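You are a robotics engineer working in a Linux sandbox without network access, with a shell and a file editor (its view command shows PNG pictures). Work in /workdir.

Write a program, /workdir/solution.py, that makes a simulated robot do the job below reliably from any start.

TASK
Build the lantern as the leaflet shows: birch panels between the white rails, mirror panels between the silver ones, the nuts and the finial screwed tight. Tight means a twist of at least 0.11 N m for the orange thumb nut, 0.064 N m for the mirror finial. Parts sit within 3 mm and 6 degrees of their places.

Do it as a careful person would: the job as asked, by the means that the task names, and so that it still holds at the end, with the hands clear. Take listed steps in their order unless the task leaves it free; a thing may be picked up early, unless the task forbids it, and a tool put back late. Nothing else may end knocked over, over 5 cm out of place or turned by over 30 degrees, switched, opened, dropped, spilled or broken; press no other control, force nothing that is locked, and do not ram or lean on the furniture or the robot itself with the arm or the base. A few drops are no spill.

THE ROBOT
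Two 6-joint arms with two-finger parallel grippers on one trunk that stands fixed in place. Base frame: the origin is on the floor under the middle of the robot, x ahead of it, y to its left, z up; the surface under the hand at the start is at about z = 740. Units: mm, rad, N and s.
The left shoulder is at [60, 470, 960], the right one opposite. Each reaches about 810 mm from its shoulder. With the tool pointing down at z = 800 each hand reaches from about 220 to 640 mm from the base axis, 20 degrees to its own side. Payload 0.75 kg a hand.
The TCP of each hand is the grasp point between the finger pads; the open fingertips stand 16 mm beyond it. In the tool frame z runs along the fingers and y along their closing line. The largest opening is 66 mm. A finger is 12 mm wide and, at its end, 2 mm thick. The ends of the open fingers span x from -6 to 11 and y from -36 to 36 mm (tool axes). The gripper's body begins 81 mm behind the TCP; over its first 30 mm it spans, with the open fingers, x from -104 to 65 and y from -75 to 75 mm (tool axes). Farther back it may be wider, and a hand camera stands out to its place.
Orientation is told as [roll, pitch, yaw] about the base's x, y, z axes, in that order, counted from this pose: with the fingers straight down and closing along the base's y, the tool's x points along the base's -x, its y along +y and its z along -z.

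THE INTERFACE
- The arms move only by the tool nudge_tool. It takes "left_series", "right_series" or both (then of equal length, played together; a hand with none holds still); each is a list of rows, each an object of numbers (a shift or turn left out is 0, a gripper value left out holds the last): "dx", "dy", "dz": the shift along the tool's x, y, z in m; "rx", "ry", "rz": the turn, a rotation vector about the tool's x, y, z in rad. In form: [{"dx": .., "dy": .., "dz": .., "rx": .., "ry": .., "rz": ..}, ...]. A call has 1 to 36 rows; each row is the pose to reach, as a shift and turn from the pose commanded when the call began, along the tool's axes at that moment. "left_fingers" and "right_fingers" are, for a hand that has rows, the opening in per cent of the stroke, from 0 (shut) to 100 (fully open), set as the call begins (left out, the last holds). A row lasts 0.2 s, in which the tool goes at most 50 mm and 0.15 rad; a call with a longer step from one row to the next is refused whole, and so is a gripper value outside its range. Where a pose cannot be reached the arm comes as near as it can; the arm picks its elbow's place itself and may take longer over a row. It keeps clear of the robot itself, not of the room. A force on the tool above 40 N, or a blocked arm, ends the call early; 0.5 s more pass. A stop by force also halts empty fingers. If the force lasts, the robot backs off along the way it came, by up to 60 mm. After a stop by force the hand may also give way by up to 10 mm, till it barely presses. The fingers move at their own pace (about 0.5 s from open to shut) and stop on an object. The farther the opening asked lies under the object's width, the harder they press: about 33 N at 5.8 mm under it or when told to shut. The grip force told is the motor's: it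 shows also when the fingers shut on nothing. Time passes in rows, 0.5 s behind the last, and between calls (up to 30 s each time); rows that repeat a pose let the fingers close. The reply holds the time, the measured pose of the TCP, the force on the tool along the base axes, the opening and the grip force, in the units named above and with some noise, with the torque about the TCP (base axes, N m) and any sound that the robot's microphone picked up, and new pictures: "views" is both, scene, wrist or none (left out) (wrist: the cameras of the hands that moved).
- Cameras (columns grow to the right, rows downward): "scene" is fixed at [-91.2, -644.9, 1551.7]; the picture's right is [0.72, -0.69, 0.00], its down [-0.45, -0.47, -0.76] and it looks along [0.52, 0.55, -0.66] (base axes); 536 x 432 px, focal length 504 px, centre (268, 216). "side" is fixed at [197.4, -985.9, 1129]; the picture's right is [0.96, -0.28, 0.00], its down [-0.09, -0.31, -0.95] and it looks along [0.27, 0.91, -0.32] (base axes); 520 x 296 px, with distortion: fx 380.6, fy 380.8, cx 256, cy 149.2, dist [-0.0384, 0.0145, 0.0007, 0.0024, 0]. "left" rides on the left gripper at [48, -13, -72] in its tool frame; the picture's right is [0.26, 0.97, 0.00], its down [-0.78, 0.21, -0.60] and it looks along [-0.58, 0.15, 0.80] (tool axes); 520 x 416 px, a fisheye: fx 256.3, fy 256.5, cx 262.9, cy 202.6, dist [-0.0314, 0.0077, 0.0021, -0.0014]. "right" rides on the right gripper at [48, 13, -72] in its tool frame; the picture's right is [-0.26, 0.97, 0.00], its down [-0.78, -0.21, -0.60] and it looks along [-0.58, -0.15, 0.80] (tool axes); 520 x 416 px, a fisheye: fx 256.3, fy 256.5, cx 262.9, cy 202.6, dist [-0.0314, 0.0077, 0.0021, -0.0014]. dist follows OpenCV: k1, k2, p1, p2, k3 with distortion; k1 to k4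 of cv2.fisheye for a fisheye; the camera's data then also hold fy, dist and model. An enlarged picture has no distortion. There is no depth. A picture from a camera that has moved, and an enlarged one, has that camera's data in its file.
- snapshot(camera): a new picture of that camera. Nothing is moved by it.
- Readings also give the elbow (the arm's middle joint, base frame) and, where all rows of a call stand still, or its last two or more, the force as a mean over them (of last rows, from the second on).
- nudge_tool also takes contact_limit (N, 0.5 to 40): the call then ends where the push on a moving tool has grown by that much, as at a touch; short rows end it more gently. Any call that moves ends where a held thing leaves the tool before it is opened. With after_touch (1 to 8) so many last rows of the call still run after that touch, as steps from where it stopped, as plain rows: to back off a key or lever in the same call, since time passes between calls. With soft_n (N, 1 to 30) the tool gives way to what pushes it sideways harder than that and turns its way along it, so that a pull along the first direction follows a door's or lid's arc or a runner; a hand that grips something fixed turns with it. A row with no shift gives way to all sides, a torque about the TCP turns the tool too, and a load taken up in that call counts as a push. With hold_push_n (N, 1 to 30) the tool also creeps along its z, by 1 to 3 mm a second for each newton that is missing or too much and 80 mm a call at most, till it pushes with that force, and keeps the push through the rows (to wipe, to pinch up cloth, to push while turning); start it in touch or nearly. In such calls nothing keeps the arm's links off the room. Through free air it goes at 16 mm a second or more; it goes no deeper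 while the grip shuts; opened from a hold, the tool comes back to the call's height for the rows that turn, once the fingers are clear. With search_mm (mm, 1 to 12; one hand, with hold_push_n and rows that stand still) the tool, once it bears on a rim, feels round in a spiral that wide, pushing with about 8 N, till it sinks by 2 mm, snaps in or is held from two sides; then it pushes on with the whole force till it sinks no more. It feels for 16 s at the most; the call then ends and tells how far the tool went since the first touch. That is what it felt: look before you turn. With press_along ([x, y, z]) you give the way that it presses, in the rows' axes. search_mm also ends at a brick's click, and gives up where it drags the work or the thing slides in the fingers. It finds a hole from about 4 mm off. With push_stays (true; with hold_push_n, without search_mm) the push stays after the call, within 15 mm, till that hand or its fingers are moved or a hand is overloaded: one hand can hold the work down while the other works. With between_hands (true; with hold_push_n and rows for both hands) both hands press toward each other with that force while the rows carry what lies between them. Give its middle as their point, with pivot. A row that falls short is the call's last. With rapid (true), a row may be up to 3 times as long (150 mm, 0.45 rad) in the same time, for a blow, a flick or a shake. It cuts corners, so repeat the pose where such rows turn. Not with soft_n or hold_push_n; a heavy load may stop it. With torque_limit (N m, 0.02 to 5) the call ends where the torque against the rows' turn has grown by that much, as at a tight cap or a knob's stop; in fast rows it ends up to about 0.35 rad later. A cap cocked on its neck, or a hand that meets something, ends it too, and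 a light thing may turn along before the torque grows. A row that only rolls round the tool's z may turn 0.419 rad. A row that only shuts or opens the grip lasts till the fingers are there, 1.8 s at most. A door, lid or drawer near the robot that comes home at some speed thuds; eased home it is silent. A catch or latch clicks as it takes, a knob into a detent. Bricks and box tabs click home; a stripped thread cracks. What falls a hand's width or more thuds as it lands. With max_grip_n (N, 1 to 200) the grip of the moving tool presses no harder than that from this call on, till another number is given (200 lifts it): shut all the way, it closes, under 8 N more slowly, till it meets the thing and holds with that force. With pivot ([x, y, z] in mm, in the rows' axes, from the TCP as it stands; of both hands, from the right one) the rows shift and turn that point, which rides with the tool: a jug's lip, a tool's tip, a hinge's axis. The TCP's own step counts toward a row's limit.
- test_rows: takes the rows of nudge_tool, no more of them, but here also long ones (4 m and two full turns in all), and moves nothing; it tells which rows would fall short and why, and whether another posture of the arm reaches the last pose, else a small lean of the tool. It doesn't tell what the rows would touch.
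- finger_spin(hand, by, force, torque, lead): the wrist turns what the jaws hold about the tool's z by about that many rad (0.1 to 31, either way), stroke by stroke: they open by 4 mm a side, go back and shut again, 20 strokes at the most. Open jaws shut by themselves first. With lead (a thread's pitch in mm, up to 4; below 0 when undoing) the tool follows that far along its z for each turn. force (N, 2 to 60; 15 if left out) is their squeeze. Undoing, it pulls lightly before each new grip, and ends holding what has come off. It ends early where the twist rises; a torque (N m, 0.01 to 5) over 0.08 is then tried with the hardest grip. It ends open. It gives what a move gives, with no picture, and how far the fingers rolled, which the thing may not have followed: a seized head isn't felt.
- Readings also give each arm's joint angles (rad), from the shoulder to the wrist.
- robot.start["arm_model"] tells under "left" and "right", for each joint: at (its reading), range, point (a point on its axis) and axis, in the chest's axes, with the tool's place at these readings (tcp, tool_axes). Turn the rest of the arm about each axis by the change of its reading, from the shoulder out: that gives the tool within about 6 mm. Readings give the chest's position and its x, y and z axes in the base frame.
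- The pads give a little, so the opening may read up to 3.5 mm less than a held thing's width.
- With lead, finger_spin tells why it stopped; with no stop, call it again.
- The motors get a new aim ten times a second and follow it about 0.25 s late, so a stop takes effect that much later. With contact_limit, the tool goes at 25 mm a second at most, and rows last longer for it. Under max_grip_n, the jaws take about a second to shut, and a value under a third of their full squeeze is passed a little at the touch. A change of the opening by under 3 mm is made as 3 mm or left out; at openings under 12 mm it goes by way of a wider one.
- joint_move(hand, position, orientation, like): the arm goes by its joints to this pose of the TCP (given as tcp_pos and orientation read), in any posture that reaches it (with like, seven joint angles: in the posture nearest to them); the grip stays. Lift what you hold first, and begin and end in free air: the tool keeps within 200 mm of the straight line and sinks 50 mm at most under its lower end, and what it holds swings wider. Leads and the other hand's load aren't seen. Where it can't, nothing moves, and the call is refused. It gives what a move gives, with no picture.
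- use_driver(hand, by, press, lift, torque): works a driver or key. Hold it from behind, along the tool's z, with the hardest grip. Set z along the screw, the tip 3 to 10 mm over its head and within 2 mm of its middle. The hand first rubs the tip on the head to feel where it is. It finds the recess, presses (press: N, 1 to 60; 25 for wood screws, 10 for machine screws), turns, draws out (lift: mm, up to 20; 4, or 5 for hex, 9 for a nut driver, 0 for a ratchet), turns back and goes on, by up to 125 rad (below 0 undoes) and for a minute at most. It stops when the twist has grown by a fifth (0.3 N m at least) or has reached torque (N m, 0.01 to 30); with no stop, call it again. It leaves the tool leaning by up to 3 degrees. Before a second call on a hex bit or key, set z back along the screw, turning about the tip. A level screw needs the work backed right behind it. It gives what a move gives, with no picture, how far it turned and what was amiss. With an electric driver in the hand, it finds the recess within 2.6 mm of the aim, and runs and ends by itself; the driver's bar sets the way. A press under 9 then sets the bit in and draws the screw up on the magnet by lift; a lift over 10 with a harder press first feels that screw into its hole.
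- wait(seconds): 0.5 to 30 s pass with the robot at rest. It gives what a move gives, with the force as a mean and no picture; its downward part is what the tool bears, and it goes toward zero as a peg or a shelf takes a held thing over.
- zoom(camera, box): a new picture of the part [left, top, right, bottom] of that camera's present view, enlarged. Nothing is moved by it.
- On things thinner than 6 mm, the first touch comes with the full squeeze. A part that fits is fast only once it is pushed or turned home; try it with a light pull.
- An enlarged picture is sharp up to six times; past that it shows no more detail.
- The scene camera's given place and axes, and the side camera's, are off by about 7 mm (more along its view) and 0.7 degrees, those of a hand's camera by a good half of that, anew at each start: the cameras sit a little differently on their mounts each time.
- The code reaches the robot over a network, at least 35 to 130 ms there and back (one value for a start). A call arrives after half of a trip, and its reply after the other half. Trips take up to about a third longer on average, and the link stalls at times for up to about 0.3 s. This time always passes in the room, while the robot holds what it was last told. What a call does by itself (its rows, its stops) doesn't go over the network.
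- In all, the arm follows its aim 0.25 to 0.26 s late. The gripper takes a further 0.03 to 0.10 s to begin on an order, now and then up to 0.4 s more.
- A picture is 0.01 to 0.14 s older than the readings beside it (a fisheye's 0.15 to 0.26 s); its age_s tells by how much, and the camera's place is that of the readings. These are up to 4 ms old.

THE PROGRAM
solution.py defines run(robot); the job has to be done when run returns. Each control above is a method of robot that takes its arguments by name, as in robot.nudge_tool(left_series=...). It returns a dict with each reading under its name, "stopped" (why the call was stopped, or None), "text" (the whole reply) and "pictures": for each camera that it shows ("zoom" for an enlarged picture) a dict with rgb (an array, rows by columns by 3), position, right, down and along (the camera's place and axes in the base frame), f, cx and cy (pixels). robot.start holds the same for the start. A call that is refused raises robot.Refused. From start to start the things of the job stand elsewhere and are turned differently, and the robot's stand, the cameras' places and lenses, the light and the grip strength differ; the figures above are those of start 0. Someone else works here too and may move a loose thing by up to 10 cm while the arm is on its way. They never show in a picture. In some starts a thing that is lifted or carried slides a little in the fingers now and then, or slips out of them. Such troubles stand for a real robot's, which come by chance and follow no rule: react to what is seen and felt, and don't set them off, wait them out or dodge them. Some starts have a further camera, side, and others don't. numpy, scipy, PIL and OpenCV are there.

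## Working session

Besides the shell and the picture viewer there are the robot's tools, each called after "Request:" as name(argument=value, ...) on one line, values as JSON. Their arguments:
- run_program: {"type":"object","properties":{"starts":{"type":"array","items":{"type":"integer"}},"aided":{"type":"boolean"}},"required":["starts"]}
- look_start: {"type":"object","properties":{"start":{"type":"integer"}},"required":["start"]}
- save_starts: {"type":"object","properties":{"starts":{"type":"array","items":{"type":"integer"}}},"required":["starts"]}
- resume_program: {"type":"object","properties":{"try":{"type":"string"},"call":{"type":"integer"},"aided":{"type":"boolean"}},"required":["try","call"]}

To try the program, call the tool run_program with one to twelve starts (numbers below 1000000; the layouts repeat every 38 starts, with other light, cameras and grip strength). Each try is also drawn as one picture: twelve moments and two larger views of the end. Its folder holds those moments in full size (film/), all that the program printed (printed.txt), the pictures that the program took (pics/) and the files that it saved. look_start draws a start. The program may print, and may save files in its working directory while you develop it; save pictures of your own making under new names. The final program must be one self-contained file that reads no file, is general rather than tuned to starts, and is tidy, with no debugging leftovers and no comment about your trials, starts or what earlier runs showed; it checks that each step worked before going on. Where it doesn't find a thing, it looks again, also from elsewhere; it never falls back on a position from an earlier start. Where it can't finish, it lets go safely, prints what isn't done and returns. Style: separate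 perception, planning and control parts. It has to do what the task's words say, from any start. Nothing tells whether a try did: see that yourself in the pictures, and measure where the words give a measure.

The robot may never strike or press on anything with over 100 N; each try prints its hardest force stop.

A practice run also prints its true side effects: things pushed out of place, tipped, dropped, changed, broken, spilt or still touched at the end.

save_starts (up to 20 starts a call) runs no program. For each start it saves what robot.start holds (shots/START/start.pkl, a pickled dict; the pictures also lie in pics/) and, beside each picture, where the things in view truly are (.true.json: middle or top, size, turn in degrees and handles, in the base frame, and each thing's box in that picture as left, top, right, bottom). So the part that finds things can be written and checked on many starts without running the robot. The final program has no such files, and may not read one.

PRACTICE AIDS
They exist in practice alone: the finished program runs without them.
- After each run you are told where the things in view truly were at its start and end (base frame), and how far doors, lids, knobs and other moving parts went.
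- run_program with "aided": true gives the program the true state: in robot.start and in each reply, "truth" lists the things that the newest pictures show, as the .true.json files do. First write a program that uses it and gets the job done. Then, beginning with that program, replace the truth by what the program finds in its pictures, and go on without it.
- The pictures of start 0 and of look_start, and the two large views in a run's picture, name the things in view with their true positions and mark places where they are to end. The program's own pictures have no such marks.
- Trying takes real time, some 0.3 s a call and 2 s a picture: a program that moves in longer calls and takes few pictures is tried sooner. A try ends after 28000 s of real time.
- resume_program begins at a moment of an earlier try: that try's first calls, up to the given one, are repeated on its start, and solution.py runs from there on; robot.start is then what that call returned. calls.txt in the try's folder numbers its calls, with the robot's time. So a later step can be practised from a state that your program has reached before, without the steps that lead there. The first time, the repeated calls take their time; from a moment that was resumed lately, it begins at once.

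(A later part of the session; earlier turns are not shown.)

```bash
cd /workdir; cat src/h_world.py src/k_control.py
```

```text
# ======================================================================
# Planning: what stands where, and free ways through it
# ======================================================================

class Trouble(Exception):
    """A step didn't work."""


class Hopeless(Exception):
    """The job can't be finished."""


class Blocked(Trouble):
    """An arm has no free way."""


class Lost(Trouble):
    """A part isn't where it was thought to be."""

    def __init__(self, thing, text):
        super().__init__(text)
        self.thing = thing


class Thing:
    """Something on the table. It is `placed` once it is a part of the lantern."""

    def __init__(self, kind, pose, placed=False):
        self.kind, self.pose, self.placed = kind, pose, placed

    @property
    def skin(self):
        return apply(self.pose, self.kind.skin)

    @property
    def solids(self):
        return self.kind.solids.at(self.pose)


Load = namedtuple("Load", "thing in_hand grasp")
Hand = namedtuple("Hand", "side q opening load")


class World:
    """The things on the table, and how much room they and the other arm leave a hand."""

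    LEAFLET_FOOT, LEAFLET_LEAN = 205., 0.3
    ARM_RADIUS = 40.
    CLUTTER, OVER_ALL = 14., 146.
    MAT = (-150., 150.), (-430., 300.)

    def __init__(self, calibration):
        self.calibration = calibration
        self.things = [Thing(BASE, np.eye(4), placed=True)]
        self.slots, self.failed_stances = [], []

    @property
    def ahead(self):
        return self.calibration.root[:3, 0]

    def from_robot(self, points):
        """Points given from the middle of the base along the robot's axes: ahead, aside and up."""
        return np.asarray(points, float) @ self.calibration.root[:3, :3].T

    def loose(self, kind):
        return [thing for thing in self.things if thing.kind is kind and not thing.placed]

    def placed(self, kind=None):
        return [thing for thing in self.things if thing.placed and kind in (None, thing.kind)]

    def lift(self, thing):
        """Takes a part off the table. A stand that it leaves behind is where the part was last seen."""
        self.things.remove(thing)
        for stand in self.loose(STANDS.get(thing.kind)):
            if upright(thing.pose) and gap(stand.pose, thing.pose)[0] < 5:
                stand.pose = levelled(thing.pose, 0.)

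    def vacant(self, place):
        """Whether no other part is in the way of one at a place."""
        others = [thing for thing in self.things if thing.kind in KIT]
        middle = apply(place.pose, place.kind.skin * [1, 0.5, 1])
        return Solids.join([thing.solids for thing in others]).distance(middle).min() > 2

    def solids(self, without=()):
        return Solids.join([thing.solids for thing in self.things if thing not in without])

    def arm_points(self, hand):
        """Points on a hand and what it holds, and points along the middle of its arm."""
        tool = self.calibration.tool(hand.side, hand.q)
        joints = apply(self.calibration.root, chain(hand.side, hand.q)[1])
        skin = [apply(tool, hand_skin(hand.side, hand.opening))]
        if hand.load:
            skin.append(apply(tool @ hand.load.in_hand, hand.load.thing.kind.skin))
        return np.vstack(skin), np.vstack([np.linspace(joints[1], joints[2], 8), np.linspace(joints[2], joints[3], 10)])

    def parts(self, without=()):
        """The solids of all things but the stands."""
        return self.solids([*without, *(thing for thing in self.things if thing.kind in STANDS.values())])

    def room(self, side, others=(), without=()):
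        return Room(self, side, others, without)


class Room:
    """Tells for one hand how far it, and what it holds, would be from everything else."""

    FAR = 30.
    PALM_MARGIN, OTHER_ARM_MARGIN = 5., 20.

    def __init__(self, world, side, others, without):
        self.world, self.side, self.calibration = world, side, world.calibration
        self.points = np.vstack([thing.skin for thing in world.things if thing not in without]
                                + [apply(self.calibration.root, BODY_SKIN)])
        self.others = [world.arm_points(hand) for hand in others]

    def aversion(self, tool):
        """The cost of a pose of the tool for being like those with which a part couldn't be taken."""
        gaps = [gap(stance.tool, tool) for stance in self.world.failed_stances if stance.side == self.side]
        return 6. * sum(distance < 12 and angle < 25 * DEG for distance, angle in gaps)

    def readings(self, tool):
        """The joints' readings for a pose of the tool; None unless they are well within range."""
        q = self.calibration.readings(self.side, tool)
        return q if q is not None and (q > JOINT_LOW).all() and (q < JOINT_HIGH).all() else None

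    def _distance(self, solids, points):
        low, high = solids.points.min(0) - self.FAR, solids.points.max(0) + self.FAR
        points = points[((points > low) & (points < high)).all(1)]
        return solids.distance(points).min() if len(points) else self.FAR

    def clearance(self, tool, opening, load=None, low=False):
        """The least gap round the hand at a pose. If `low`, the fingers may come down to the mat."""
        palm, front = PALM[self.side].grown(self.PALM_MARGIN).at(tool), fingers(opening).at(tool)
        if load:
            front = Solids.join([front, load.thing.kind.solids.at(tool @ load.in_hand)])
        solids = Solids.join([palm, front])
        behind = solids.points @ self.world.ahead - World.LEAFLET_LEAN * solids.points[:, 2]
        gaps = [self.FAR, palm.points[:, 2].min() - World.CLUTTER, World.LEAFLET_FOOT - behind.max(),
                self._distance(solids, self.points)]
        if not low:
            gaps.append(front.points[:, 2].min() - World.CLUTTER)
        return min(gaps + self._gaps_to_others(solids))

    def _gaps_to_others(self, solids):
        return [gap_ for skin, links in self.others for gap_ in
                (solids.distance(links).min() - World.ARM_RADIUS - self.OTHER_ARM_MARGIN,
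                 self._distance(solids.grown(self.OTHER_ARM_MARGIN / 2), skin))]

    def elbow_room(self, tool):
        """The gap to the other arm with the hand at a pose."""
        return min([self.FAR] + self._gaps_to_others(hand_solids(self.side, STROKE).at(tool)))

    def climb(self, q, opening, load, by=None, slant=(0, 0)):
        """Postures up from one, by so much or till the hand and its load are over all, within reach."""
        tool = self.calibration.tool(self.side, q)
        lowest = self.world.arm_points(Hand(self.side, q, opening, load))[0][:, 2].min()
        path = [q]
        for rise in np.arange(15, (by or World.OVER_ALL - lowest) + 15, 15):
            raised = shift(*rise * np.r_[slant, 1]) @ tool
            higher = self.readings(raised)
            if higher is None or np.abs(higher - path[-1]).max() > 0.2 or self.elbow_room(raised) < 0:
                break
            path.append(higher)
        return path

    def route(self, start, end, opening, load=None):
        """A free way between two postures, with a wide margin if there is one; or None."""
        routes = (self._route(start, end, opening, load, *terms) for terms in ((18., False), (9., False), (9., True)))
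        return next(filter(None, routes), None)

    def _route(self, start, end, opening, load, margin, slanted):
        """Up, across in joint space, and down.

        The middle is lifted at the shoulder where it has to be. If `slanted`, the ends may also run
        along the tool or away from the lantern.
        """
        def gap_at(q):
            return self.clearance(self.calibration.tool(self.side, q), opening, load)

        def free(a, b):
            size, done = np.abs(b - a) @ LEVERS, 0.
            gap_a, gap_b = (gap_at(q) if any(q is end for end in ends) else margin + 2 for q in (a, b))
            while done < size:
                room = gap_at(a + (b - a) * done / size)
                if room < min(margin, gap_a - 2 + 0.1 * done, gap_b - 2 + 0.1 * (size - done)):
                    return False
                done += max(12., 1.3 * room)
            return True

        def exits(q):
            tool, least = self.calibration.tool(self.side, q), min(margin, gap_at(q)) - 2
            slants = [(0, 0)] + slanted * [-tool[:2, 2], 0.6 * tool[:2, 3] / np.hypot(*tool[:2, 3])]
            climbs = [self.climb(q, opening, load, slant=slant)[1:] for slant in slants]
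            climbs = [list(itertools.takewhile(lambda higher: gap_at(higher) > least, climb)) for climb in climbs]
            return [[q] + climb for climb in climbs if climb] + [[q]]

        ends = [start, end]
        if np.abs(end - start) @ LEVERS < 150 and free(start, end):
            return [end]
        lifts = (0., 0.04, 0.12, 0.25, 0.4, 0.6)
        for up, down in itertools.product(exits(start), exits(end)):
            ends = [up[-1], down[-1]]
            for extra in sorted(itertools.product(lifts, lifts), key=sum):
                a, b = (q - [0, lift, 0, 0, 0, 0] if lift else q for q, lift in zip(ends, extra))
                if free(a, b) and free(ends[0], a) and free(b, ends[1]):
                    return up[1:] + [a, b] + down[::-1]
        return None


def camera_aimed(side, target, distance, orientation):
    """The tool's pose at which the camera has a target well clear of the fingers."""
    ray = np.array([-0.29, -0.12 * SIGN[side], 0.95])
    return shift(*target) @ orientation @ shift(*-(camera_mount(side)[:3, 3] + distance * ray))


def bearing_from(room, target):
    """The azimuth in which a hand's shoulder has a place."""
    return heading(np.asarray(target) - room.calibration.shoulder(room.side))


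def look_posture(room, target, distance, swing=0., tilt=0., roll=0.):
    """A free posture for looking at a place, as near as may be to the one wished for; or None."""
    changes = itertools.product((0, 25, -25, 50, -50), (0, 8, -8, 16, 24, 32, 40, 50), (0, 40, 90))
    for aside, lower, back in sorted(changes, key=lambda c: abs(c[0]) / 2 + abs(c[1]) + c[2] / 4):
        orientation = lean(bearing_from(room, target) + swing + aside * DEG, tilt + lower * DEG, roll)
        tool = camera_aimed(room.side, target, distance + back, orientation)
        q = room.readings(tool)
        if q is not None and room.clearance(tool, STROKE) > 20:
            return q
    return None


def watch_postures(room, points, blockers, across):
    """Free postures whose camera sees the points across another line of sight, with their merits, the best first."""
    target, options = points.mean(0), []
    for swing, tilt, distance in itertools.product(range(-60, 61, 20), (15, 30, 42, 52), (190, 230, 290)):
        tool = camera_aimed(room.side, target, distance, lean(bearing_from(room, target) + swing * DEG, tilt * DEG))
        q = room.readings(tool)
        if q is not None:
            options.append((watch_merit(tool @ camera_mount(room.side), points, blockers, across) - abs(swing) / 200,
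                            tool, q))
    options.sort(key=lambda option: -option[0])
    return list(itertools.islice(((merit, q) for merit, tool, q in options if room.clearance(tool, STROKE) > 18), 8))


def watch_merit(camera, points, blockers, across):
    ray = points.mean(0) - camera[:3, 3]
    distance = np.linalg.norm(ray)
    return 4 * (~blockers.hide(camera[:3, 3], points)).mean() - 1.5 * (ray @ across / distance) ** 2 - distance / 200


# ======================================================================
# Control: the arms
# ======================================================================

class Link:
    """Passes calls on to the robot and keeps the newest readings."""

    def __init__(self, robot):
        self.robot, self.reply = robot, robot.start

    def call(self, name, **arguments):
        try:
            reply = getattr(self.robot, name)(**arguments)
        except self.robot.Refused as refusal:
            raise Trouble("the robot refused %s: %s" % (name, refusal))
        if "left_tcp_pos" in reply:
            self.reply = reply
        return reply

    def pose(self, side):
        roll, pitch, yaw = self.reply[side + "_orientation"]
        return shift(*self.reply[side + "_tcp_pos"]) @ turn_z(yaw) @ turn_y(pitch) @ turn_x(roll) @ TOOL_DOWN

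    def joints(self, side):
        """The joints' readings, refined by the reading of the tool's pose."""
        q = np.delete(self.reply[side + "_joint angles"], 2)
        weights = 1 / np.r_[[0.17] * 3, [0.8e-3] * 3]
        slopes = jacobian(side, q) * weights[:, None]
        miss = to_twist(inverse(forward(side, q)) @ self.pose(side)) * weights
        return q + np.linalg.solve(slopes.T @ slopes + np.eye(6) / 0.6e-3 ** 2, slopes.T @ miss)


class Play:
    """How far each joint rests from its command: it sags, and friction holds it back.

    `bearing` is 1 or -1 for a joint that is being dragged one way or the other.
    """

    SAG = np.array([0, 3.0, 2.2, 6., 6., 6.]) * 1e-3
    FRICTION = np.array([1.5, 3., 6., 4., 4., 5.]) * 1e-3
    FRICTION_UNDER_LOAD = np.array([0, 1.7, 0, 0, 0, 0]) * 1e-3
    TAKE_UP = 1.2e-3

    def __init__(self, side):
        self.side, self.bearing = side, np.zeros(6)

    def lag(self, q):
        torques = weight_torques(self.side, q)
        return self.SAG * torques - self.bearing * (self.FRICTION + self.FRICTION_UNDER_LOAD * np.abs(torques))

    def command(self, previous, q):
        """The command that takes the joints on from one posture to the next."""
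        self.bearing = np.clip(self.bearing + (q - previous) / self.TAKE_UP, -1, 1)
        return q - self.lag(q)


class Drive:
    """Moves one arm so that its joints' readings follow a path.

    The robot takes steps from its last command, so that command is kept count of. After a stop it
    is only guessed, and the drive isn't `sure` till it is restarted.
    """

    ROW_TIME, ROW_STEP, SPIN = 0.2, np.array([49, 0.147]), 0.68

    def __init__(self, link, side):
        self.link, self.side, self.play = link, side, Play(side)
        self.goal = self.command = self.q
        self.sure = False

    @property
    def q(self):
        return self.link.joints(self.side)

    @property
    def opening(self):
        return self.link.reply[self.side + "_gripper_width"]

    def _rest_at(self, q):
        self.play.bearing[:] = 0
        self.goal, self.command = q, q - self.play.lag(q)

    def restart(self, q):
        """Commands a posture outright. For free air."""
        self._rest_at(q)
        aim = forward(self.side, self.command)
        r = aim @ TOOL_DOWN
        orientation = [np.arctan2(r[2, 1], r[2, 2]), -np.arcsin(r[2, 0]), np.arctan2(r[1, 0], r[0, 0])]
        reply = self.link.call("joint_move", hand=self.side, position=aim[:3, 3].tolist(),
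                               orientation=[float(angle) for angle in orientation], like=np.insert(q, 2, 0).tolist())
        self.sure = not reply["stopped"]

    def timed(self, path, speed, spin):
        """One posture a row along a path, gently gaining and losing speed."""
        path = np.array([self.goal] + list(path))
        path = np.vstack([path[:1]] + [np.linspace(a, b, 2 + int(np.abs(b - a).max() / 0.08))[1:]
                                       for a, b in zip(path, path[1:])])
        tools = [forward(self.side, q) for q in path]
        steps = np.c_[[gap(a, b) for a, b in zip(tools, tools[1:])], np.abs(np.diff(path, axis=0)).max(1)]
        limits = np.array([speed, spin, 1.6 * spin]) * self.ROW_TIME
        rows = np.r_[0, np.cumsum((steps / limits).max(1) + 1e-9)]
        for count in itertools.count(max(1, int(rows[-1]))):
            middles = np.arange(count) + 0.5
            paces = np.minimum(1, np.minimum(middles / 1.5, (count - middles) / 2))
            if paces.sum() >= rows[-1]:
                marks = np.cumsum(paces) / paces.sum() * rows[-1]
                return list(np.array([np.interp(marks, rows, column) for column in path.T]).T)

    def _nudge(self, twists, opening=None, **options):
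        rows = [dict(zip(("dx", "dy", "dz", "rx", "ry", "rz"), (twist / [1e3, 1e3, 1e3, 1, 1, 1]).tolist()))
                for twist in twists]
        if opening is not None:
            options[self.side + "_fingers"] = float(np.clip(100 * opening / STROKE, 0, 100))
        reply = self.link.call("nudge_tool", **{self.side + "_series": rows}, **options)
        if reply["stopped"]:
            self._rest_at(self.q)
            self.sure = False
        return reply

    def send(self, postures, **options):
        """Plays one posture a row. Returns the last reply; after a stop the rest is left out."""
        commands = [self.play.command(*pair) for pair in zip([self.goal, *postures], postures)]
        self.goal = postures[-1]
        return self._command(commands, **options)

    def _command(self, commands, **options):
        aims, self.command = [forward(self.side, self.command)], commands[-1]
        for command in commands:
            aim = forward(self.side, command)
            parts = int(max(np.array(gap(aims[-1], aim)) / self.ROW_STEP) / (3 if options.get("rapid") else 1)) + 1
            aims += [blend(aims[-1], aim, part / parts) for part in range(1, parts + 1)]
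        while True:
            twists = [to_twist(inverse(aims[0]) @ aim) for aim in aims[1:37]]
            twists = list(itertools.takewhile(lambda twist: np.linalg.norm(twist[3:]) < 2.9, twists))
            reply, aims = self._nudge(twists, **options), aims[len(twists):]
            if reply["stopped"] or len(aims) == 1:
                return reply

    def follow(self, path, speed=220., spin=None, wait=0, rest=0, **options):
        """Follows a path of postures. It may wait for some rows before that, and rest for some after."""
        spin = spin or min(self.SPIN, speed / 90)
        if spin > self.SPIN:
            options["rapid"] = True
        postures = self.timed(path, speed, spin)
        return self.send([self.goal] * wait + postures + postures[-1:] * rest, **options)

    def work_fingers(self, opening, **options):
        return self._nudge([np.zeros(6)], opening, **options)

    def trim(self, step, rows=1):
        """Turns some joints by a small step from where they are, and lets the others rest.

        A joint that has stuck harder than expected gets its step on top of its last command.
        """
        self.goal, self.play.bearing = self.q + step, np.sign(step)
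        expected, further = self.goal - self.play.lag(self.goal), self.command + step
        end = np.where(step * (further - expected) > 0, further, expected)
        slack = np.sign(step) * np.maximum(abs(end - self.command) - abs(step), 0)
        start = np.where(step == 0, end, self.command + slack)
        return self._command(list(np.linspace(start, end, rows + 1)[1:]))

    def relax(self):
        """Takes any push off, by commanding the posture that the arm is in."""
        self.play.bearing[:] = 0
        self.goal = self.q
        return self.send([self.goal])
```

```bash
cd /workdir; cat src/i_grasps.py; cat dev/harness.py dev/e16.py
```

```text
# ======================================================================
# Planning: which hand takes a part, and how
# ======================================================================

# How a hand stands at a place: the part's pose and the tool's, and the open fingers' width. On a
# thread the hand can turn through a `sweep`, and stands by the angle `lead` into that.
Stance = namedtuple("Stance", "cost side grasp pose tool opening sweep lead", defaults=[0., 0.])
Move = namedtuple("Move", "cost thing take place put")
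# By how much the open fingers are wider than the part, and the least gap that they leave to anything.
Leeway = namedtuple("Leeway", "play gap")

TO_TAKE, TO_TAKE_WEDGED = Leeway(18., 2.), Leeway(8., -3.)
TO_LEAVE, TO_LEAVE_AS_HELD = Leeway(10., 0.8), Leeway(10., -1.)
EASY_COST, HARD_COST, WORST_COST = 3.2, 16., 36.
SWEEP_STEP, LEAST_STEPS, CATCH_STEPS = 10 * DEG, 4, 6


def along(pose, aside, up):
    """The shift that takes a part from its place to a point of the way out."""
    return shift(*aside * pose[:3, 0] + [0, 0, up])


def strain(q):
    """How awkward a posture is: stretched out, twisted, or with the wrist nearly straight."""
    beyond = np.maximum(0, [q[1] - 1.13, q[1] - 1.205, 0.95 - q[2], 0.68 - q[2], 0.6 - q[4], abs(q[3]), abs(q[5])])
    return beyond @ [20, 100, 3, 7, 4, 0.4, 0.15]


def least_gap(room, tools, opening, enough):
    """The least gap round the hand along straight lines through some poses."""
    least = np.inf
    for start, end in zip(tools, tools[1:]):
        done, length = 0., gap(start, end)[0]
        while least >= enough and done < length:
            here = room.clearance(blend(start, end, done / length), opening, low=True)
            least, done = min(least, here), done + max(5., 1.5 * here)
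    return least


def plain_stances(room, place, grasp, opening):
    """The stances at a place that the arm can reach."""
    for turn, skew, (slack, cost) in itertools.product(place.turns, place.skews, place.slacks):
        pose = place.pose @ slack @ turn
        tool = pose @ grasp.tool @ shift(*PAD) @ turn_x(skew) @ shift(*-PAD)
        low = room.readings(tool)
        high = None if low is None else room.readings(along(pose, *place.way[-1]) @ tool)
        if high is not None and np.abs(high - low).max() < 1.:
            cost += max(strain(low), strain(high)) + 12 * abs(skew) + room.aversion(tool)
            yield Stance(cost, room.side, grasp, pose, tool, opening)


def sweeping_stances(room, place, grasp):
    """The stances on a thread from which the hand can turn clockwise through a free sweep."""
    kind, count = place.kind, round(2 * np.pi / SWEEP_STEP)
    opening = 2 * kind.radius + TO_LEAVE.play + 2
    poses = [place.pose @ turn_z(-step * SWEEP_STEP) for step in range(count)]
    postures = []
    for tool in (pose @ grasp.tool for pose in poses):
        q, high = room.readings(tool), room.readings(shift(z=place.way[-1][1]) @ tool)
        good = q is not None and high is not None and q[1] < 1.18 and q[2] > 0.55 and q[4] > 0.35 and abs(q[5]) < 2.75
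        postures.append(q if good and room.clearance(shift(z=2) @ tool, opening, low=True) > 2.5 else None)
    joined = [a is not None and b is not None and np.abs(a - b).max() < 0.5
              for a, b in zip(postures, postures[1:] + postures[:1])]
    period = round(count / kind.folds) if kind.folds else 1
    for first in (step for step in range(count) if joined[step] and not joined[step - 1]):
        steps = (joined * 2).index(False, first) - first
        first, steps = first + steps % period // 2, steps - steps % period
        if steps >= LEAST_STEPS:
            cost, lead = min((strain(postures[(first + lead) % count]) + 0.3 * max(0, CATCH_STEPS - steps + lead), lead)
                             for lead in range(steps - LEAST_STEPS + 1))
            pose, sweep = poses[(first + lead) % count], steps * SWEEP_STEP
            yield Stance(cost + 3 / sweep, room.side, grasp, pose, pose @ grasp.tool, opening, sweep, lead * SWEEP_STEP)


def stance(room, place, grasp, leeway, limit=np.inf):
    """The best way to stand at a place with a grasp, at a cost under a limit; None if there is none."""
    if place.kind.thread and place.mouth:
        options = sweeping_stances(room, place, grasp)
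    else:
        options = plain_stances(room, place, grasp, min(grasp.width + leeway.play, STROKE))
    best = None
    for option in sorted(options, key=lambda option: option.cost):
        if option.cost >= limit:
            break
        tool = option.tool
        least = least_gap(room, [tool, shift(z=place.way[-1][1]) @ tool], option.opening, leeway.gap)
        if least >= leeway.gap and len(place.way) > 1:
            tools = [tool] + [along(option.pose, *step) @ tool for step in place.way]
            least = min(least, least_gap(room, tools, grasp.width, leeway.gap))
        cost = option.cost + max(0., 7 - least) * 0.15 + max(0., 2 - least)
        if least >= leeway.gap and cost < limit:
            best, limit = option._replace(cost=cost), cost
    return best


class Goal:
    """A place to bring a part to, with the cost from there on and the stances that were worked out for it."""

    def __init__(self, place, to_go=0.):
        self.place, self.to_go, self.stances = place, to_go, {}

    def stance(self, room, index, limit):
        """The stance for leaving a part here with the grasp of an index, if there is one under a limit."""
        tried, put = self.stances.get((room.side, index), (0., None))
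        if put is None and tried < limit:
            put = stance(room, self.place, self.place.kind.grasps[index], TO_LEAVE, limit)
            self.stances[room.side, index] = limit, put
        return put if put and put.cost < limit else None


def plan_move(rooms, starts, goal, leeway, limit):
    """The easiest way for one hand to carry a part to a goal; `starts` maps parts to their places."""
    best = None
    for (index, grasp), room in itertools.product(enumerate(goal.place.kind.grasps), rooms):
        spent = goal.to_go + grasp.cost
        put = goal.stance(room, index, limit - spent)
        for thing, start in starts.items() if put else ():
            take = stance(room, start, grasp, leeway, 2 * (limit - spent - put.cost))
            if take:
                limit = spent + put.cost + take.cost / 2
                best = Move(limit, thing, take, goal.place, put)
    return best


def free_spots(world, radius):
    """Spots on the mat with room round a part of some size, those that suit both arms first."""
    solids = world.solids()
    spots = world.from_robot(box(*(np.arange(low + radius, high - radius, 35) for low, high in World.MAT), (0,)))
    spots = spots[solids.distance(spots + [0, 0, 5]) > max(radius + 8, 45)]
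    shoulders = np.array([world.calibration.shoulder(side) for side in SIDES])
    return sorted(spots, key=lambda spot: np.linalg.norm(shoulders - spot, axis=1).max())


def stopovers(world, kind):
    """Free places where a part may stand till it is taken anew, gladly far from the table's front edge.

    A panel doesn't stand safely by itself.
    """
    if kind in PANELS:
        places = [slot._replace(kind=kind, cost=2. if slot.kind is kind else 5.) for slot in world.slots]
        places += [seat(kind, holder.pose, HOLDER_TOP)._replace(cost=4.) for holder in world.loose(HOLDER)]
        return sorted(filter(world.vacant, places), key=lambda place: place.cost)
    yaws = np.arange(0, 360 / kind.folds, 30) * DEG if kind.folds else [0.]
    places = [Place(kind, shift(*spot) @ turn_z(yaw), kind.turns, [(0, 45)],
                    cost=2 + max(0., World.MAT[0][0] + 70 - spot @ world.ahead) / 30)
              for spot in free_spots(world, kind.radius)[:16:2] for yaw in yaws]
    return sorted(places, key=lambda place: place.cost)


def laybys(world, kind):
    """Places in the open where a fallen part may be laid, to be taken from a better side."""
    spots = free_spots(world, kind.height / 2)[:9:2] if kind.length else []
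    return [Place(kind, shift(*spot) @ kind.resting(turn_z(yaw * DEG) @ turn_y(np.pi / 2)), kind.lying_turns, [(0, 45)])
            for spot in spots for yaw in range(0, 360, 45)]


def refuges(world, kind):
    return stopovers(world, kind) + laybys(world, kind)


def in_lantern(pose):
    return np.hypot(*pose[:2, 3]) < PLATE_RADIUS


def sits_in(seat, pose):
    """Whether a part at a pose is well within what its seat allows."""
    off, period = inverse(seat.pose) @ pose, 2 * np.pi / (seat.kind.folds or 360)
    yaw = (heading(off[:2, 0]) + period / 2) % period - period / 2
    return np.linalg.norm(off[:3, 3]) < 2.6 and abs(yaw) < 4.5 * DEG and off[2, 2] > np.cos(4.5 * DEG)


def way_in(place, put):
    """A part's poses on the way to its place, the place itself last."""
    return [along(put.pose, *step) @ put.pose for step in reversed(place.way)] + [put.pose]


def swept(put):
    """A part's poses through the sweep of a stance."""
    return [put.pose @ turn_z(put.lead - angle) for angle in np.linspace(0, put.sweep, int(put.sweep / 0.6) + 2)]


def last_look(place, put):
    """The pose on the way in at which a part is measured: the last before it comes close to anything."""
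    return way_in(place, put)[max(0, len(place.way) - 2)]


def pickup(kind, pose):
    """Where a loose part is, as a place to take it from. A panel may be taken askew from its holder."""
    place = Place(kind, pose, kind.lying_turns if toppled(pose) else kind.turns, [(0, 50)])
    if kind in PANELS and not toppled(pose):
        if in_lantern(pose):
            return place._replace(way=SLOT_WAY)
        return place._replace(way=[(0, 36)], skews=np.array([0, -4, 4, -8, 8]) * DEG)
    return place._replace(way=[(0, max(30., ROD_TOPS[0] + 5 - pose[2, 3]))]) if in_lantern(pose) else place


def best_leg(rooms, starts, goals, leeway, limit):
    """The move to one of some goals that leaves the least to do."""
    best = None
    for goal in goals:
        best = plan_move(rooms, starts, goal, leeway, best.cost - 0.3 if best else limit) or best
    return best


def goals_before(rooms, stops, goals, limit):
    """Those of some stops from which a goal can be reached, as goals themselves, the nearest to the end first."""
    legs = [best_leg(rooms, {None: pickup(stop.kind, stop.pose)}, goals, TO_TAKE, limit - stop.cost) for stop in stops]
    goals = [Goal(stop, stop.cost + leg.cost) for stop, leg in zip(stops, legs) if leg]
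    return sorted(goals, key=lambda goal: goal.to_go)


def plan_next(world, seat):
    """Which loose part goes to a seat, and its next move: straight there if that is easy enough."""
    rooms, things = [world.room(side) for side in SIDES], world.loose(seat.kind)
    things = [thing for thing in things if in_lantern(thing.pose)] or things
    starts = {thing: pickup(thing.kind, thing.pose) for thing in things}
    goals, stops = [Goal(seat)], [stop for stop in stopovers(world, seat.kind) if gap(stop.pose, seat.pose)[0] > 1]
    best = best_leg(rooms, starts, goals, TO_TAKE, WORST_COST)
    fallen = any(toppled(thing.pose) for thing in things)
    for easy, stops in ((EASY_COST, stops), (HARD_COST, laybys(world, seat.kind) if fallen else stops)):
        limit = best.cost if best else WORST_COST
        if limit > easy:
            earlier = goals_before(rooms, stops, goals[:4], limit)
            best = best_leg(rooms, starts, earlier, TO_TAKE, limit) or best
            goals += earlier
    best = best or best_leg(rooms, starts, goals, TO_TAKE_WEDGED, WORST_COST)
    if best is None:
        raise Trouble("no way to bring the %s to its place" % seat.kind.name)
    return best


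def plan_put(world, side, load, places):
    """The first of some places to which a hand can bring what it holds, and its stance there."""
    room, grasp = world.room(side), load.grasp._replace(tool=inverse(load.in_hand))
    for place in places:
        put = stance(room, place, grasp, TO_LEAVE_AS_HELD)
        if put:
            return place, put
    raise Trouble("no place for the %s as it is held" % load.thing.kind.name)


# ---------------- development harness ----------------
import os, pickle, time, traceback, io, sys, json
cv2.setNumThreads(1)
np.set_printoptions(precision=2, suppress=True, linewidth=200)
START = int(os.getcwd().rsplit('start', 1)[1]) if 'start' in os.getcwd() else -1
class Dev:
    troubles = 0; most_troubles = 14; most_time = 3200; most_wall = 3.4 * 3600; calls = 0; t = 0.; truth = None; t0 = time.time()
def note(*a):
    Dev.troubles += a[0] == 'TROUBLE'
    with open('log.txt', 'a') as f:
        f.write('%4d %6.1f ' % (Dev.calls, Dev.t) + ' '.join('%.2f' % x if isinstance(x, (float, np.floating)) else str(x) for x in a) + '\n')
class Pick(pickle.Pickler):
    def persistent_id(s, o):
        if isinstance(o, Spy): return '@robot'
        if isinstance(o, (type, Model)) or callable(o):
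            for k, v in globals().items():
                if v is o and (not isinstance(o, type) or o.__module__ == __name__): return k
class Unpick(pickle.Unpickler):
    def persistent_load(s, k): return Dev.robot if k == '@robot' else globals()[k]
def dump(name, obj):
    with open(name, 'wb') as f: Pick(f).dump(obj)
def undump(name):
    with open(name, 'rb') as f: return Unpick(f).load()
def keep(tag, **k):
    with open('keep.pkl', 'ab') as f: Pick(f).dump(dict(k, tag=tag, call=Dev.calls))
def kept(run):
    out = []
    with open(run + '/keep.pkl', 'rb') as f:
        while f.peek(1): out.append(Unpick(f).load())
    return out
def _slim(self):
    d = dict(self.__dict__); d['rgb'] = cv2.imencode('.png', np.rint(self.rgb).clip(0, 255).astype(np.uint8), [cv2.IMWRITE_PNG_COMPRESSION, 1])[1]; return d
def _fat(self, d):
    self.__dict__.update(d); self.rgb = cv2.imdecode(d['rgb'], 1).astype(np.float32)
View.__getstate__, View.__setstate__ = _slim, _fat
View.__copy__ = lambda self: (v := object.__new__(View), v.__dict__.update(self.__dict__))[0]
class Spy:
    def __init__(s, robot):
        s.r = robot; s.start = robot.start; s.Refused = robot.Refused; Dev.robot = s; Dev.truth = robot.start.get('truth')
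    def __getattr__(s, n):
        def f(**a):
            if Dev.troubles > Dev.most_troubles or Dev.t > Dev.most_time or time.time() - Dev.t0 > Dev.most_wall or os.path.exists('/workdir/tmp/abort'): raise Abort()
            Dev.calls += 1
            r = getattr(s.r, n)(**a); Dev.t = r.get('t', Dev.t); Dev.truth = r.get('truth') or Dev.truth
            extra = [l for l in r['text'].split('\n') if not l.startswith(('stops so far', 't:', 'left_', 'right_', 'chest', 'left joints', 'right joints'))]
            if n not in ('zoom', 'snapshot') and (extra or r['stopped']): note('TEXT', n, r['stopped'], ' | '.join(extra)[:600])
            with open('calls.pkl', 'ab') as g: pickle.dump((Dev.calls, n, a, {k: v for k, v in r.items() if k not in ('pictures', 'text')}), g)
            return r
        return f
Dev.robot = None
def checkpoint(obj, name=''):
    dump('cp%04d.pkl' % Dev.calls, obj); note('CHECKPOINT', name, 'cpu', time.process_time(), 'wall', time.time() - Dev.t0)
def resumed(robot):
    if robot.start['t'] < 0.5: return None
    path = open('/workdir/tmp/resume.txt').read().strip()
    Dev.calls = int(path[-8:-4]); obj = undump(path); note('RESUMED', path)
    return obj
def truth(bench, name):
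    return [(apply(bench.calibration.root, t['centre']), t) for t in Dev.truth if name in t['name']]
real_run = run
class Abort(BaseException): pass
def run(robot):
    robot = Spy(robot)
    try: main(robot)
    except (Exception, Abort):
        note(traceback.format_exc()); print(traceback.format_exc()[-400:])
    import resource; note('END cpu', time.process_time(), 'wall', time.time() - Dev.t0, 'rss', resource.getrusage(0).ru_maxrss // 1000)
def tw(p): return to_twist(p) / [1, 1, 1, DEG, DEG, DEG]
# full runs with forced drops. 380..759: frame, nut, roof; 760..1139: + panels; 1140..: + candle, posts
MODE = max(START, 0) // 380
if MODE:
    Dev.most_time = 2700; Dev.most_troubles = 30; Dev.most_wall = 2.5 * 3600
    RND = np.random.default_rng(START); old_travel = Arm.travel
    LEFT = Counter({FRAME: 2, NUT: 2, ROOF: 1})
    if MODE >= 2: LEFT.update({BIRCH: 1, MIRROR: 1})
    if MODE >= 3: LEFT.update({CANDLE: 1, POST: 2})
    def travel(self, q, opening=None, **options):
        kind = self.load and self.load.thing.kind
        if kind and LEFT[kind] > 0 and (KIT[kind] == 1 or RND.random() < (0.6 if KIT[kind] == 3 else 0.4)):
            route = self.room().route(self.drive.goal, q, self.drive.opening, self.load)
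            if route is not None:
                P = self.drive.timed(route, 220., 0.68); n = 1 + int(RND.uniform(0.15, 0.95) * (len(P) - 1)); LEFT[kind] -= 1
                self.drive.send(P[:n]); note('DROPPED', kind.name, self.held[:3, 3], n, len(P))
                self.drive.work_fingers(self.load.grasp.width + 12); self._check(self.drive.work_fingers(0.))
        return old_travel(self, q, opening, **options)
    Arm.travel = travel
    def build(self):
        while self.todo:
            if self.todo[0].on and not self.world.placed(self.todo[0].on) or self.todo[0].kind is NUT and not self.world.placed(FRAME): return
            if self.todo[0].kind is FINIAL: return
            seat = self.located(self.todo[0])
            try: self.persist(lambda: self.advance(seat), 6, seat)
            except Hopeless as e:
                note('HOPELESS', e)
                if any(a.load for a in self.arms.values()) or self.missing(): return
                for t in self.world.loose(seat.kind):
                    if not upright(t.pose): t.placed = True
            self.todo.pop(0)
    Builder.build = build
def main(robot):
    b = resumed(robot)
    if b is None: return real_run(robot)
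    b.build(); b.withdraw()
```

```bash
cd /workdir; for r in runs/021_*; do echo "== $r"; grep -E "PECK (nut|thumb|finial|orange|mirror fin)|PULL|TROUBLE|HOPELESS" $r/log.txt | grep -vE "panel|post|frame|roof|candle" | cut -c1-130; done | head -220
```

```text
== runs/021_start1147
 751 1188.9 PECK nut (0, 0) [-0.32  0.16 -0.72] [ 0.09  1.08 -0.16]
 753 1192.6 PULL 0.28
 754 1193.5 PULL 0.41
 755 1194.3 PULL 0.98
 822 1404.6 TROUBLE the nut doesn't get tight
 867 1508.9 TROUBLE the nut doesn't get tight
 919 1611.5 TROUBLE the nut slipped out of the fingers
 944 1650.6 TROUBLE the nut slipped out of the fingers
 956 1662.5 TROUBLE no way to bring the nut to its place
 960 1676.1 TROUBLE no way to bring the nut to its place
 964 1680.7 TROUBLE no way to bring the nut to its place
 968 1685.0 TROUBLE no way to bring the nut to its place
 968 1685.0 HOPELESS no way to bring the nut to its place
 996 1719.1 PECK nut (0, 0) [ 0.25 -0.18 -0.65] [-0.14  2.2  -0.56]
 998 1722.8 PULL 0.65
 999 1723.7 PULL 1.72
1000 1724.5 PULL 2.16
== runs/021_start1150
 940 1596.8 TROUBLE no way to bring the nut to its place
 944 1600.7 TROUBLE no way to bring the nut to its place
 948 1604.4 TROUBLE no way to bring the nut to its place
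 952 1608.1 TROUBLE no way to bring the nut to its place
 956 1611.9 TROUBLE no way to bring the nut to its place
 960 1615.6 TROUBLE no way to bring the nut to its place
 960 1615.6 HOPELESS no way to bring the nut to its place
 972 1640.9 TROUBLE the nut slipped out of the fingers
1001 1695.5 PECK nut (0, 0) [ 0.48  0.24 -0.19] [0.29 0.48 0.18]
1003 1698.6 PULL 0.16
1004 1699.4 PULL 0.22
1005 1700.2 PULL 0.65
1104 1929.4 TROUBLE no way to bring the nut to its place
1108 1934.2 TROUBLE no way to bring the nut to its place
1112 1938.3 TROUBLE no way to bring the nut to its place
1116 1942.6 TROUBLE no way to bring the nut to its place
1120 1946.8 TROUBLE no way to bring the nut to its place
1124 1951.2 TROUBLE no way to bring the nut to its place
1124 1951.2 HOPELESS no way to bring the nut to its place
== runs/021_start117
== runs/021_start129
 583  800.8 PECK nut (0, 0) [ 0.3   0.11 -0.76] [-0.03  0.51  0.45]
 585  804.8 PULL -0.13
 586  805.5 PULL -0.13
 587  806.4 PULL -0.33
 699 1061.4 PECK nut (0, 0) [ 0.46 -0.11 -1.19] [0.34 1.06 0.6 ]
 701 1065.2 PULL 0.48
 702 1066.0 PULL 0.77
 703 1066.8 PULL 0.94
 791 1249.2 PECK nut (0, 0) [ 0.39 -0.4  -0.53] [ 0.16  1.16 -0.19]
 793 1252.9 PULL -0.24
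 794 1253.7 PULL -0.15
 795 1254.5 PULL -0.06
 907 1480.8 PECK finial (0, 0) [-0.45  0.71 -1.6 ] [0.29 0.59 0.22]
 909 1484.5 PULL 3.94
== runs/021_start132
 592  914.1 TROUBLE the nut has moved
 621  955.1 PECK nut (0, 0) [ 0.24  0.48 -0.5 ] [ 0.07  0.83 -0.07]
 623  959.2 PULL -0.03
 624  960.1 PULL -0.03
 625  961.0 PULL 0.21
 727 1203.0 PECK nut (0, 0) [ 0.6  -1.02 -0.7 ] [-0.13  1.02 -0.45]
 729 1206.6 PULL -0.02
 730 1207.4 PULL 0.87
 731 1208.3 PULL 1.55
 838 1461.6 PECK nut (0, 0) [-0.12 -3.23 -1.42] [-0.59 -0.58 -1.29]
 840 1465.3 PULL 0.18
 841 1466.2 PULL 0.21
 842 1467.1 PULL 0.26
 937 1667.8 PECK finial (0, 0) [0.85 0.85 0.69] [-0.95 -0.25 -0.45]
 939 1671.9 PULL 4.20
== runs/021_start152
 586  790.1 PECK nut (0, 0) [-0.03  1.04  0.46] [-0.11  1.32 -0.42]
 588  793.7 PULL 0.33
 589  794.4 PULL 0.54
 590  795.2 PULL 0.91
 660  997.2 TROUBLE the nut doesn't get tight
 724 1107.9 PECK nut (0, 0) [-0.59 -1.39  0.59] [-0.54 -0.21  0.87]
 726 1111.7 PULL 0.30
 727 1112.7 PULL 1.02
 728 1113.4 PULL 2.15
 811 1306.6 PECK nut (0, 0) [-0.38  0.18 -0.26] [0.09 0.87 0.06]
 813 1310.1 PULL 0.27
 814 1310.8 PULL 0.83
 815 1311.6 PULL 1.29
 895 1466.2 TROUBLE the finial isn't where it was
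 926 1535.0 PECK finial (0, 0) [-0.37 -0.06 -0.97] [-0.34  0.44  0.2 ]
 928 1538.6 PULL 1.47
 929 1539.3 PULL 4.37
== runs/021_start156
 566  782.0 PECK nut (0, 0) [ 0.33  0.45 -0.35] [ 0.07  1.06 -0.07]
 568  785.7 PULL 0.33
 569  786.5 PULL 0.29
 570  787.4 PULL 1.69
 658  994.3 PECK nut (0, 0) [0.19 1.35 0.2 ] [0.08 1.26 0.78]
 660  997.9 PULL 0.17
 661  998.8 PULL 0.37
 662  999.6 PULL 0.57
 731 1160.0 PECK nut (0, 0) [ 0.32  0.14 -0.39] [ 0.42  2.6  -0.28]
 733 1163.6 PULL 0.30
 734 1164.5 PULL 0.97
 735 1165.3 PULL 1.14
 858 1408.7 PECK finial (0, 0) [-0.13  0.98 -0.68] [ 0.03  0.99 -0.15]
 860 1412.3 PULL 1.51
 861 1413.3 PULL 5.15
== runs/021_start168
 554  763.5 TROUBLE the nut has moved
 578  797.3 PECK nut (0, 0) [ 0.09  0.48 -0.74] [0.37 1.04 0.3 ]
 580  801.1 PULL -0.08
 581  801.9 PULL -0.03
 582  802.6 PULL 0.16
 655  985.0 PECK nut (0, 0) [-0.23 -0.48  0.72] [-0.03  1.03  0.96]
 657  988.9 PULL 0.02
 658  989.6 PULL 0.86
 659  990.6 PULL 2.02
 744 1196.9 PECK nut (0, 0) [-0.26 -0.24 -0.57] [-0.13  1.48 -0.16]
 746 1200.5 PULL 0.23
 747 1201.3 PULL 0.34
 748 1202.0 PULL 1.11
 856 1392.3 PECK finial (0, 0) [ 0.52  0.87 -0.29] [0.21 1.34 0.54]
 858 1395.9 PULL 3.44
== runs/021_start169
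 625  828.2 PECK nut (0, 0) [-0.57  0.44 -1.3 ] [0.17 0.87 0.45]
 627  831.9 PULL 1.92
 628  832.7 PULL 3.06
 641  845.6 PECK nut (0, 0) [ 0.12  0.77 -0.53] [-0.24  1.31  0.77]
 643  849.5 PULL 0.15
 644  850.5 PULL 0.86
 645  851.4 PULL 8.41
 651  858.6 PECK nut (-1.5, 0) [-1.41 -0.37 -3.96] [-0.16  0.97  0.26]
 661  867.3 PECK nut (1.3, 0) [ 1.42  0.68 -1.48] [ 0.59  1.69 -0.08]
 663  871.0 PULL 6.34
 670  879.2 PECK nut (-0.7, 1.3) [-0.38  0.37 -1.41] [0.18 1.53 0.23]
 672  882.9 PULL 0.13
 673  883.6 PULL 0.11
 674  884.4 PULL 0.14
 742 1067.5 PECK nut (0, 0) [-0.36 -0.26 -1.14] [0.38 0.63 0.1 ]
 744 1071.7 PULL 1.48
 745 1072.4 PULL 2.49
 746 1073.2 PULL 2.80
 756 1084.4 PECK nut (0, 0) [-0.17 -0.19 -1.51] [0.64 1.41 0.71]
 758 1088.1 PULL 0.16
 759 1088.9 PULL 0.22
 760 1089.7 PULL 0.53
 845 1322.6 PECK nut (0, 0) [-0.85 -0.21 -0.9 ] [-0.27  1.94  0.25]
 847 1326.2 PULL 0.48
 848 1326.9 PULL 0.95
 849 1327.7 PULL 3.33
 862 1340.7 PECK nut (0, 0) [ 1.98 -1.41  7.76] [ 0.67  2.08 -0.5 ]
 875 1352.2 PECK nut (-1.5, 0) [ 0.37 -0.02  9.44] [-0.12  1.83 -0.13]
 883 1359.3 PECK nut (1.3, 0) [ 3.84 -0.55  9.02] [ 0.08  0.74 -0.35]
 891 1366.6 PECK nut (-0.7, 1.3) [1.63 0.07 8.69] [-0.24  0.55  0.08]
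 896 1371.3 PECK nut (-0.7, -1.3) [ 0.8  -1.85  9.58] [ 0.06  0.68 -0.28]
 908 1381.9 PECK nut (0.7, 1.3) [4.09 0.46 9.43] [-0.    1.04 -0.2 ]
 919 1392.0 PECK nut (0.7, -1.3) [ 4.19 -1.68  9.06] [0.21 1.1  0.39]
 924 1396.9 TROUBLE the nut doesn't go into its place
 935 1407.8 PECK nut (0, 0) [ 1.59 -0.78  8.76] [-0.9   0.23  0.23]
 942 1414.2 PECK nut (0, 0) [ 1.22 -0.53  8.88] [-1.07  0.41  0.67]
 949 1420.5 PECK nut (-1.5, 0) [-0.01  0.07  9.01] [-0.75  0.56  0.23]
 962 1431.5 PECK nut (1.3, 0) [2.7  0.45 8.77] [-0.2   1.21 -0.01]
 973 1441.2 PECK nut (-0.7, 1.3) [1.8  0.65 9.07] [-1.08  1.44  0.67]
 986 1451.9 PECK nut (-0.7, -1.3) [ 0.65 -1.33  8.65] [-1.8   2.05  0.48]
 998 1462.2 PECK nut (0.7, 1.3) [1.99 0.75 9.14] [-1.5   2.84  0.42]
1004 1467.8 PECK nut (0.7, -1.3) [ 2.4  -1.46  8.92] [-0.64  0.23  0.12]
1009 1472.5 TROUBLE the nut doesn't go into its place
1023 1492.2 PECK nut (0, 0) [ 1.45 -0.79  9.49] [ 0.76 -0.83 -0.26]
1033 1500.6 PECK nut (0, 0) [ 1.55 -0.73 10.2 ] [ 1.75 -0.73 -0.91]
1045 1510.5 PECK nut (-1.5, 0) [-0.31 -1.69 10.36] [ 1.92 -0.32 -0.59]
1057 1520.7 PECK nut (1.3, 0) [ 2.52 -0.65 10.42] [ 1.32 -0.24 -0.62]
1063 1526.1 PECK nut (-0.7, 1.3) [ 0.65  0.52 10.52] [ 0.52 -1.   -0.48]
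1074 1535.5 PECK nut (-0.7, -1.3) [ 0.32 -1.87 10.79] [ 1.74 -0.48 -0.27]
1086 1545.6 PECK nut (0.7, 1.3) [ 2.46  1.22 10.25] [ 1.56 -0.77 -0.63]
1094 1552.5 PECK nut (0.7, -1.3) [ 2.7  -2.34 10.87] [ 0.83 -1.13 -0.9 ]
1098 1556.0 TROUBLE the nut doesn't go into its place
1113 1568.5 PECK nut (0, 0) [ 1.36 -0.78 10.93] [ 1.2  -0.91 -0.58]
1118 1572.9 PECK nut (0, 0) [ 2.35 -0.86 10.6 ] [ 0.46 -0.38 -0.56]
1131 1583.9 PECK nut (-1.5, 0) [ 0.77 -0.32  9.8 ] [ 3.55 -0.67 -1.05]
1137 1589.4 PECK nut (1.3, 0) [ 3.52 -0.87 10.38] [ 0.28 -0.47 -0.08]
1146 1597.1 PECK nut (-0.7, 1.3) [ 1.27  0.62 10.13] [ 2.17 -0.05 -0.59]
1151 1601.6 PECK nut (-0.7, -1.3) [ 1.48 -2.11 10.74] [ 1.06 -0.7  -1.03]
1157 1607.1 PECK nut (0.7, 1.3) [ 2.21  0.76 10.1 ] [ 0.31 -0.03 -0.45]
1170 1617.8 PECK nut (0.7, -1.3) [ 2.73 -1.54 10.42] [ 1.95 -0.35 -0.93]
1175 1622.2 TROUBLE the nut doesn't go into its place
1193 1637.2 PECK nut (0, 0) [ 0.3  -0.36 10.14] [ 2.35 -0.24 -0.35]
1201 1644.0 PECK nut (0, 0) [ 0.57 -0.56 10.51] [ 1.04 -0.59 -0.46]
1211 1652.5 PECK nut (-1.5, 0) [ 0.15 -0.48 10.11] [ 1.55 -0.22 -0.3 ]
1224 1663.3 PECK nut (1.3, 0) [ 3.64 -1.34 10.07] [ 1.28 -0.37 -0.9 ]
1233 1670.8 PECK nut (-0.7, 1.3) [1.02 0.35 9.59] [ 0.76 -0.33 -0.39]
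1238 1675.4 PECK nut (-0.7, -1.3) [ 0.99 -1.74  9.8 ] [ 1.11 -1.72 -0.47]
1250 1685.8 PECK nut (0.7, 1.3) [ 2.94  1.13 11.94] [ 1.77 -0.27 -0.58]
1257 1691.9 PECK nut (0.7, -1.3) [ 2.25 -2.33 12.14] [ 0.89 -0.02 -0.35]
1262 1696.9 TROUBLE the nut doesn't go into its place
1284 1731.3 TROUBLE the nut has moved
1313 1790.5 TROUBLE the nut has moved
== runs/021_start171
 686  906.9 PECK nut (0, 0) [-0.36  0.29 -0.09] [0.59 0.74 0.03]
 688  910.8 PULL -0.27
 689  911.6 PULL -0.25
 690  912.4 PULL 0.08
 795 1148.1 PECK nut (0, 0) [-0.27 -0.78  0.29] [-0.14  1.04 -0.15]
 797 1151.8 PULL -0.03
 798 1152.6 PULL 0.34
 799 1153.4 PULL 1.31
 871 1315.4 PECK nut (0, 0) [-0.29  1.11 -0.81] [-0.25  0.7   0.06]
 873 1319.3 PULL -0.02
 874 1320.1 PULL -0.04
 875 1320.9 PULL 0.08
1004 1589.5 PECK finial (0, 0) [ 0.45 -0.36 -1.45] [0.41 1.15 0.27]
1006 1593.2 PULL 0.43
1007 1594.0 PULL 3.83
== runs/021_start392
 353  493.2 TROUBLE no free way for the right arm
 358  529.6 TROUBLE no free way for the right arm
 363  547.4 TROUBLE no free way for the right arm
 368  566.6 TROUBLE no free way for the right arm
 373  582.4 TROUBLE no free way for the right arm
 378  597.8 TROUBLE no free way for the right arm
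 378  597.8 HOPELESS no free way for the right arm
== runs/021_start52
 680 1028.8 PECK nut (0, 0) [ 0.01 -0.01 -0.7 ] [ 0.15  0.94 -0.15]
 682 1032.5 PULL 0.64
```

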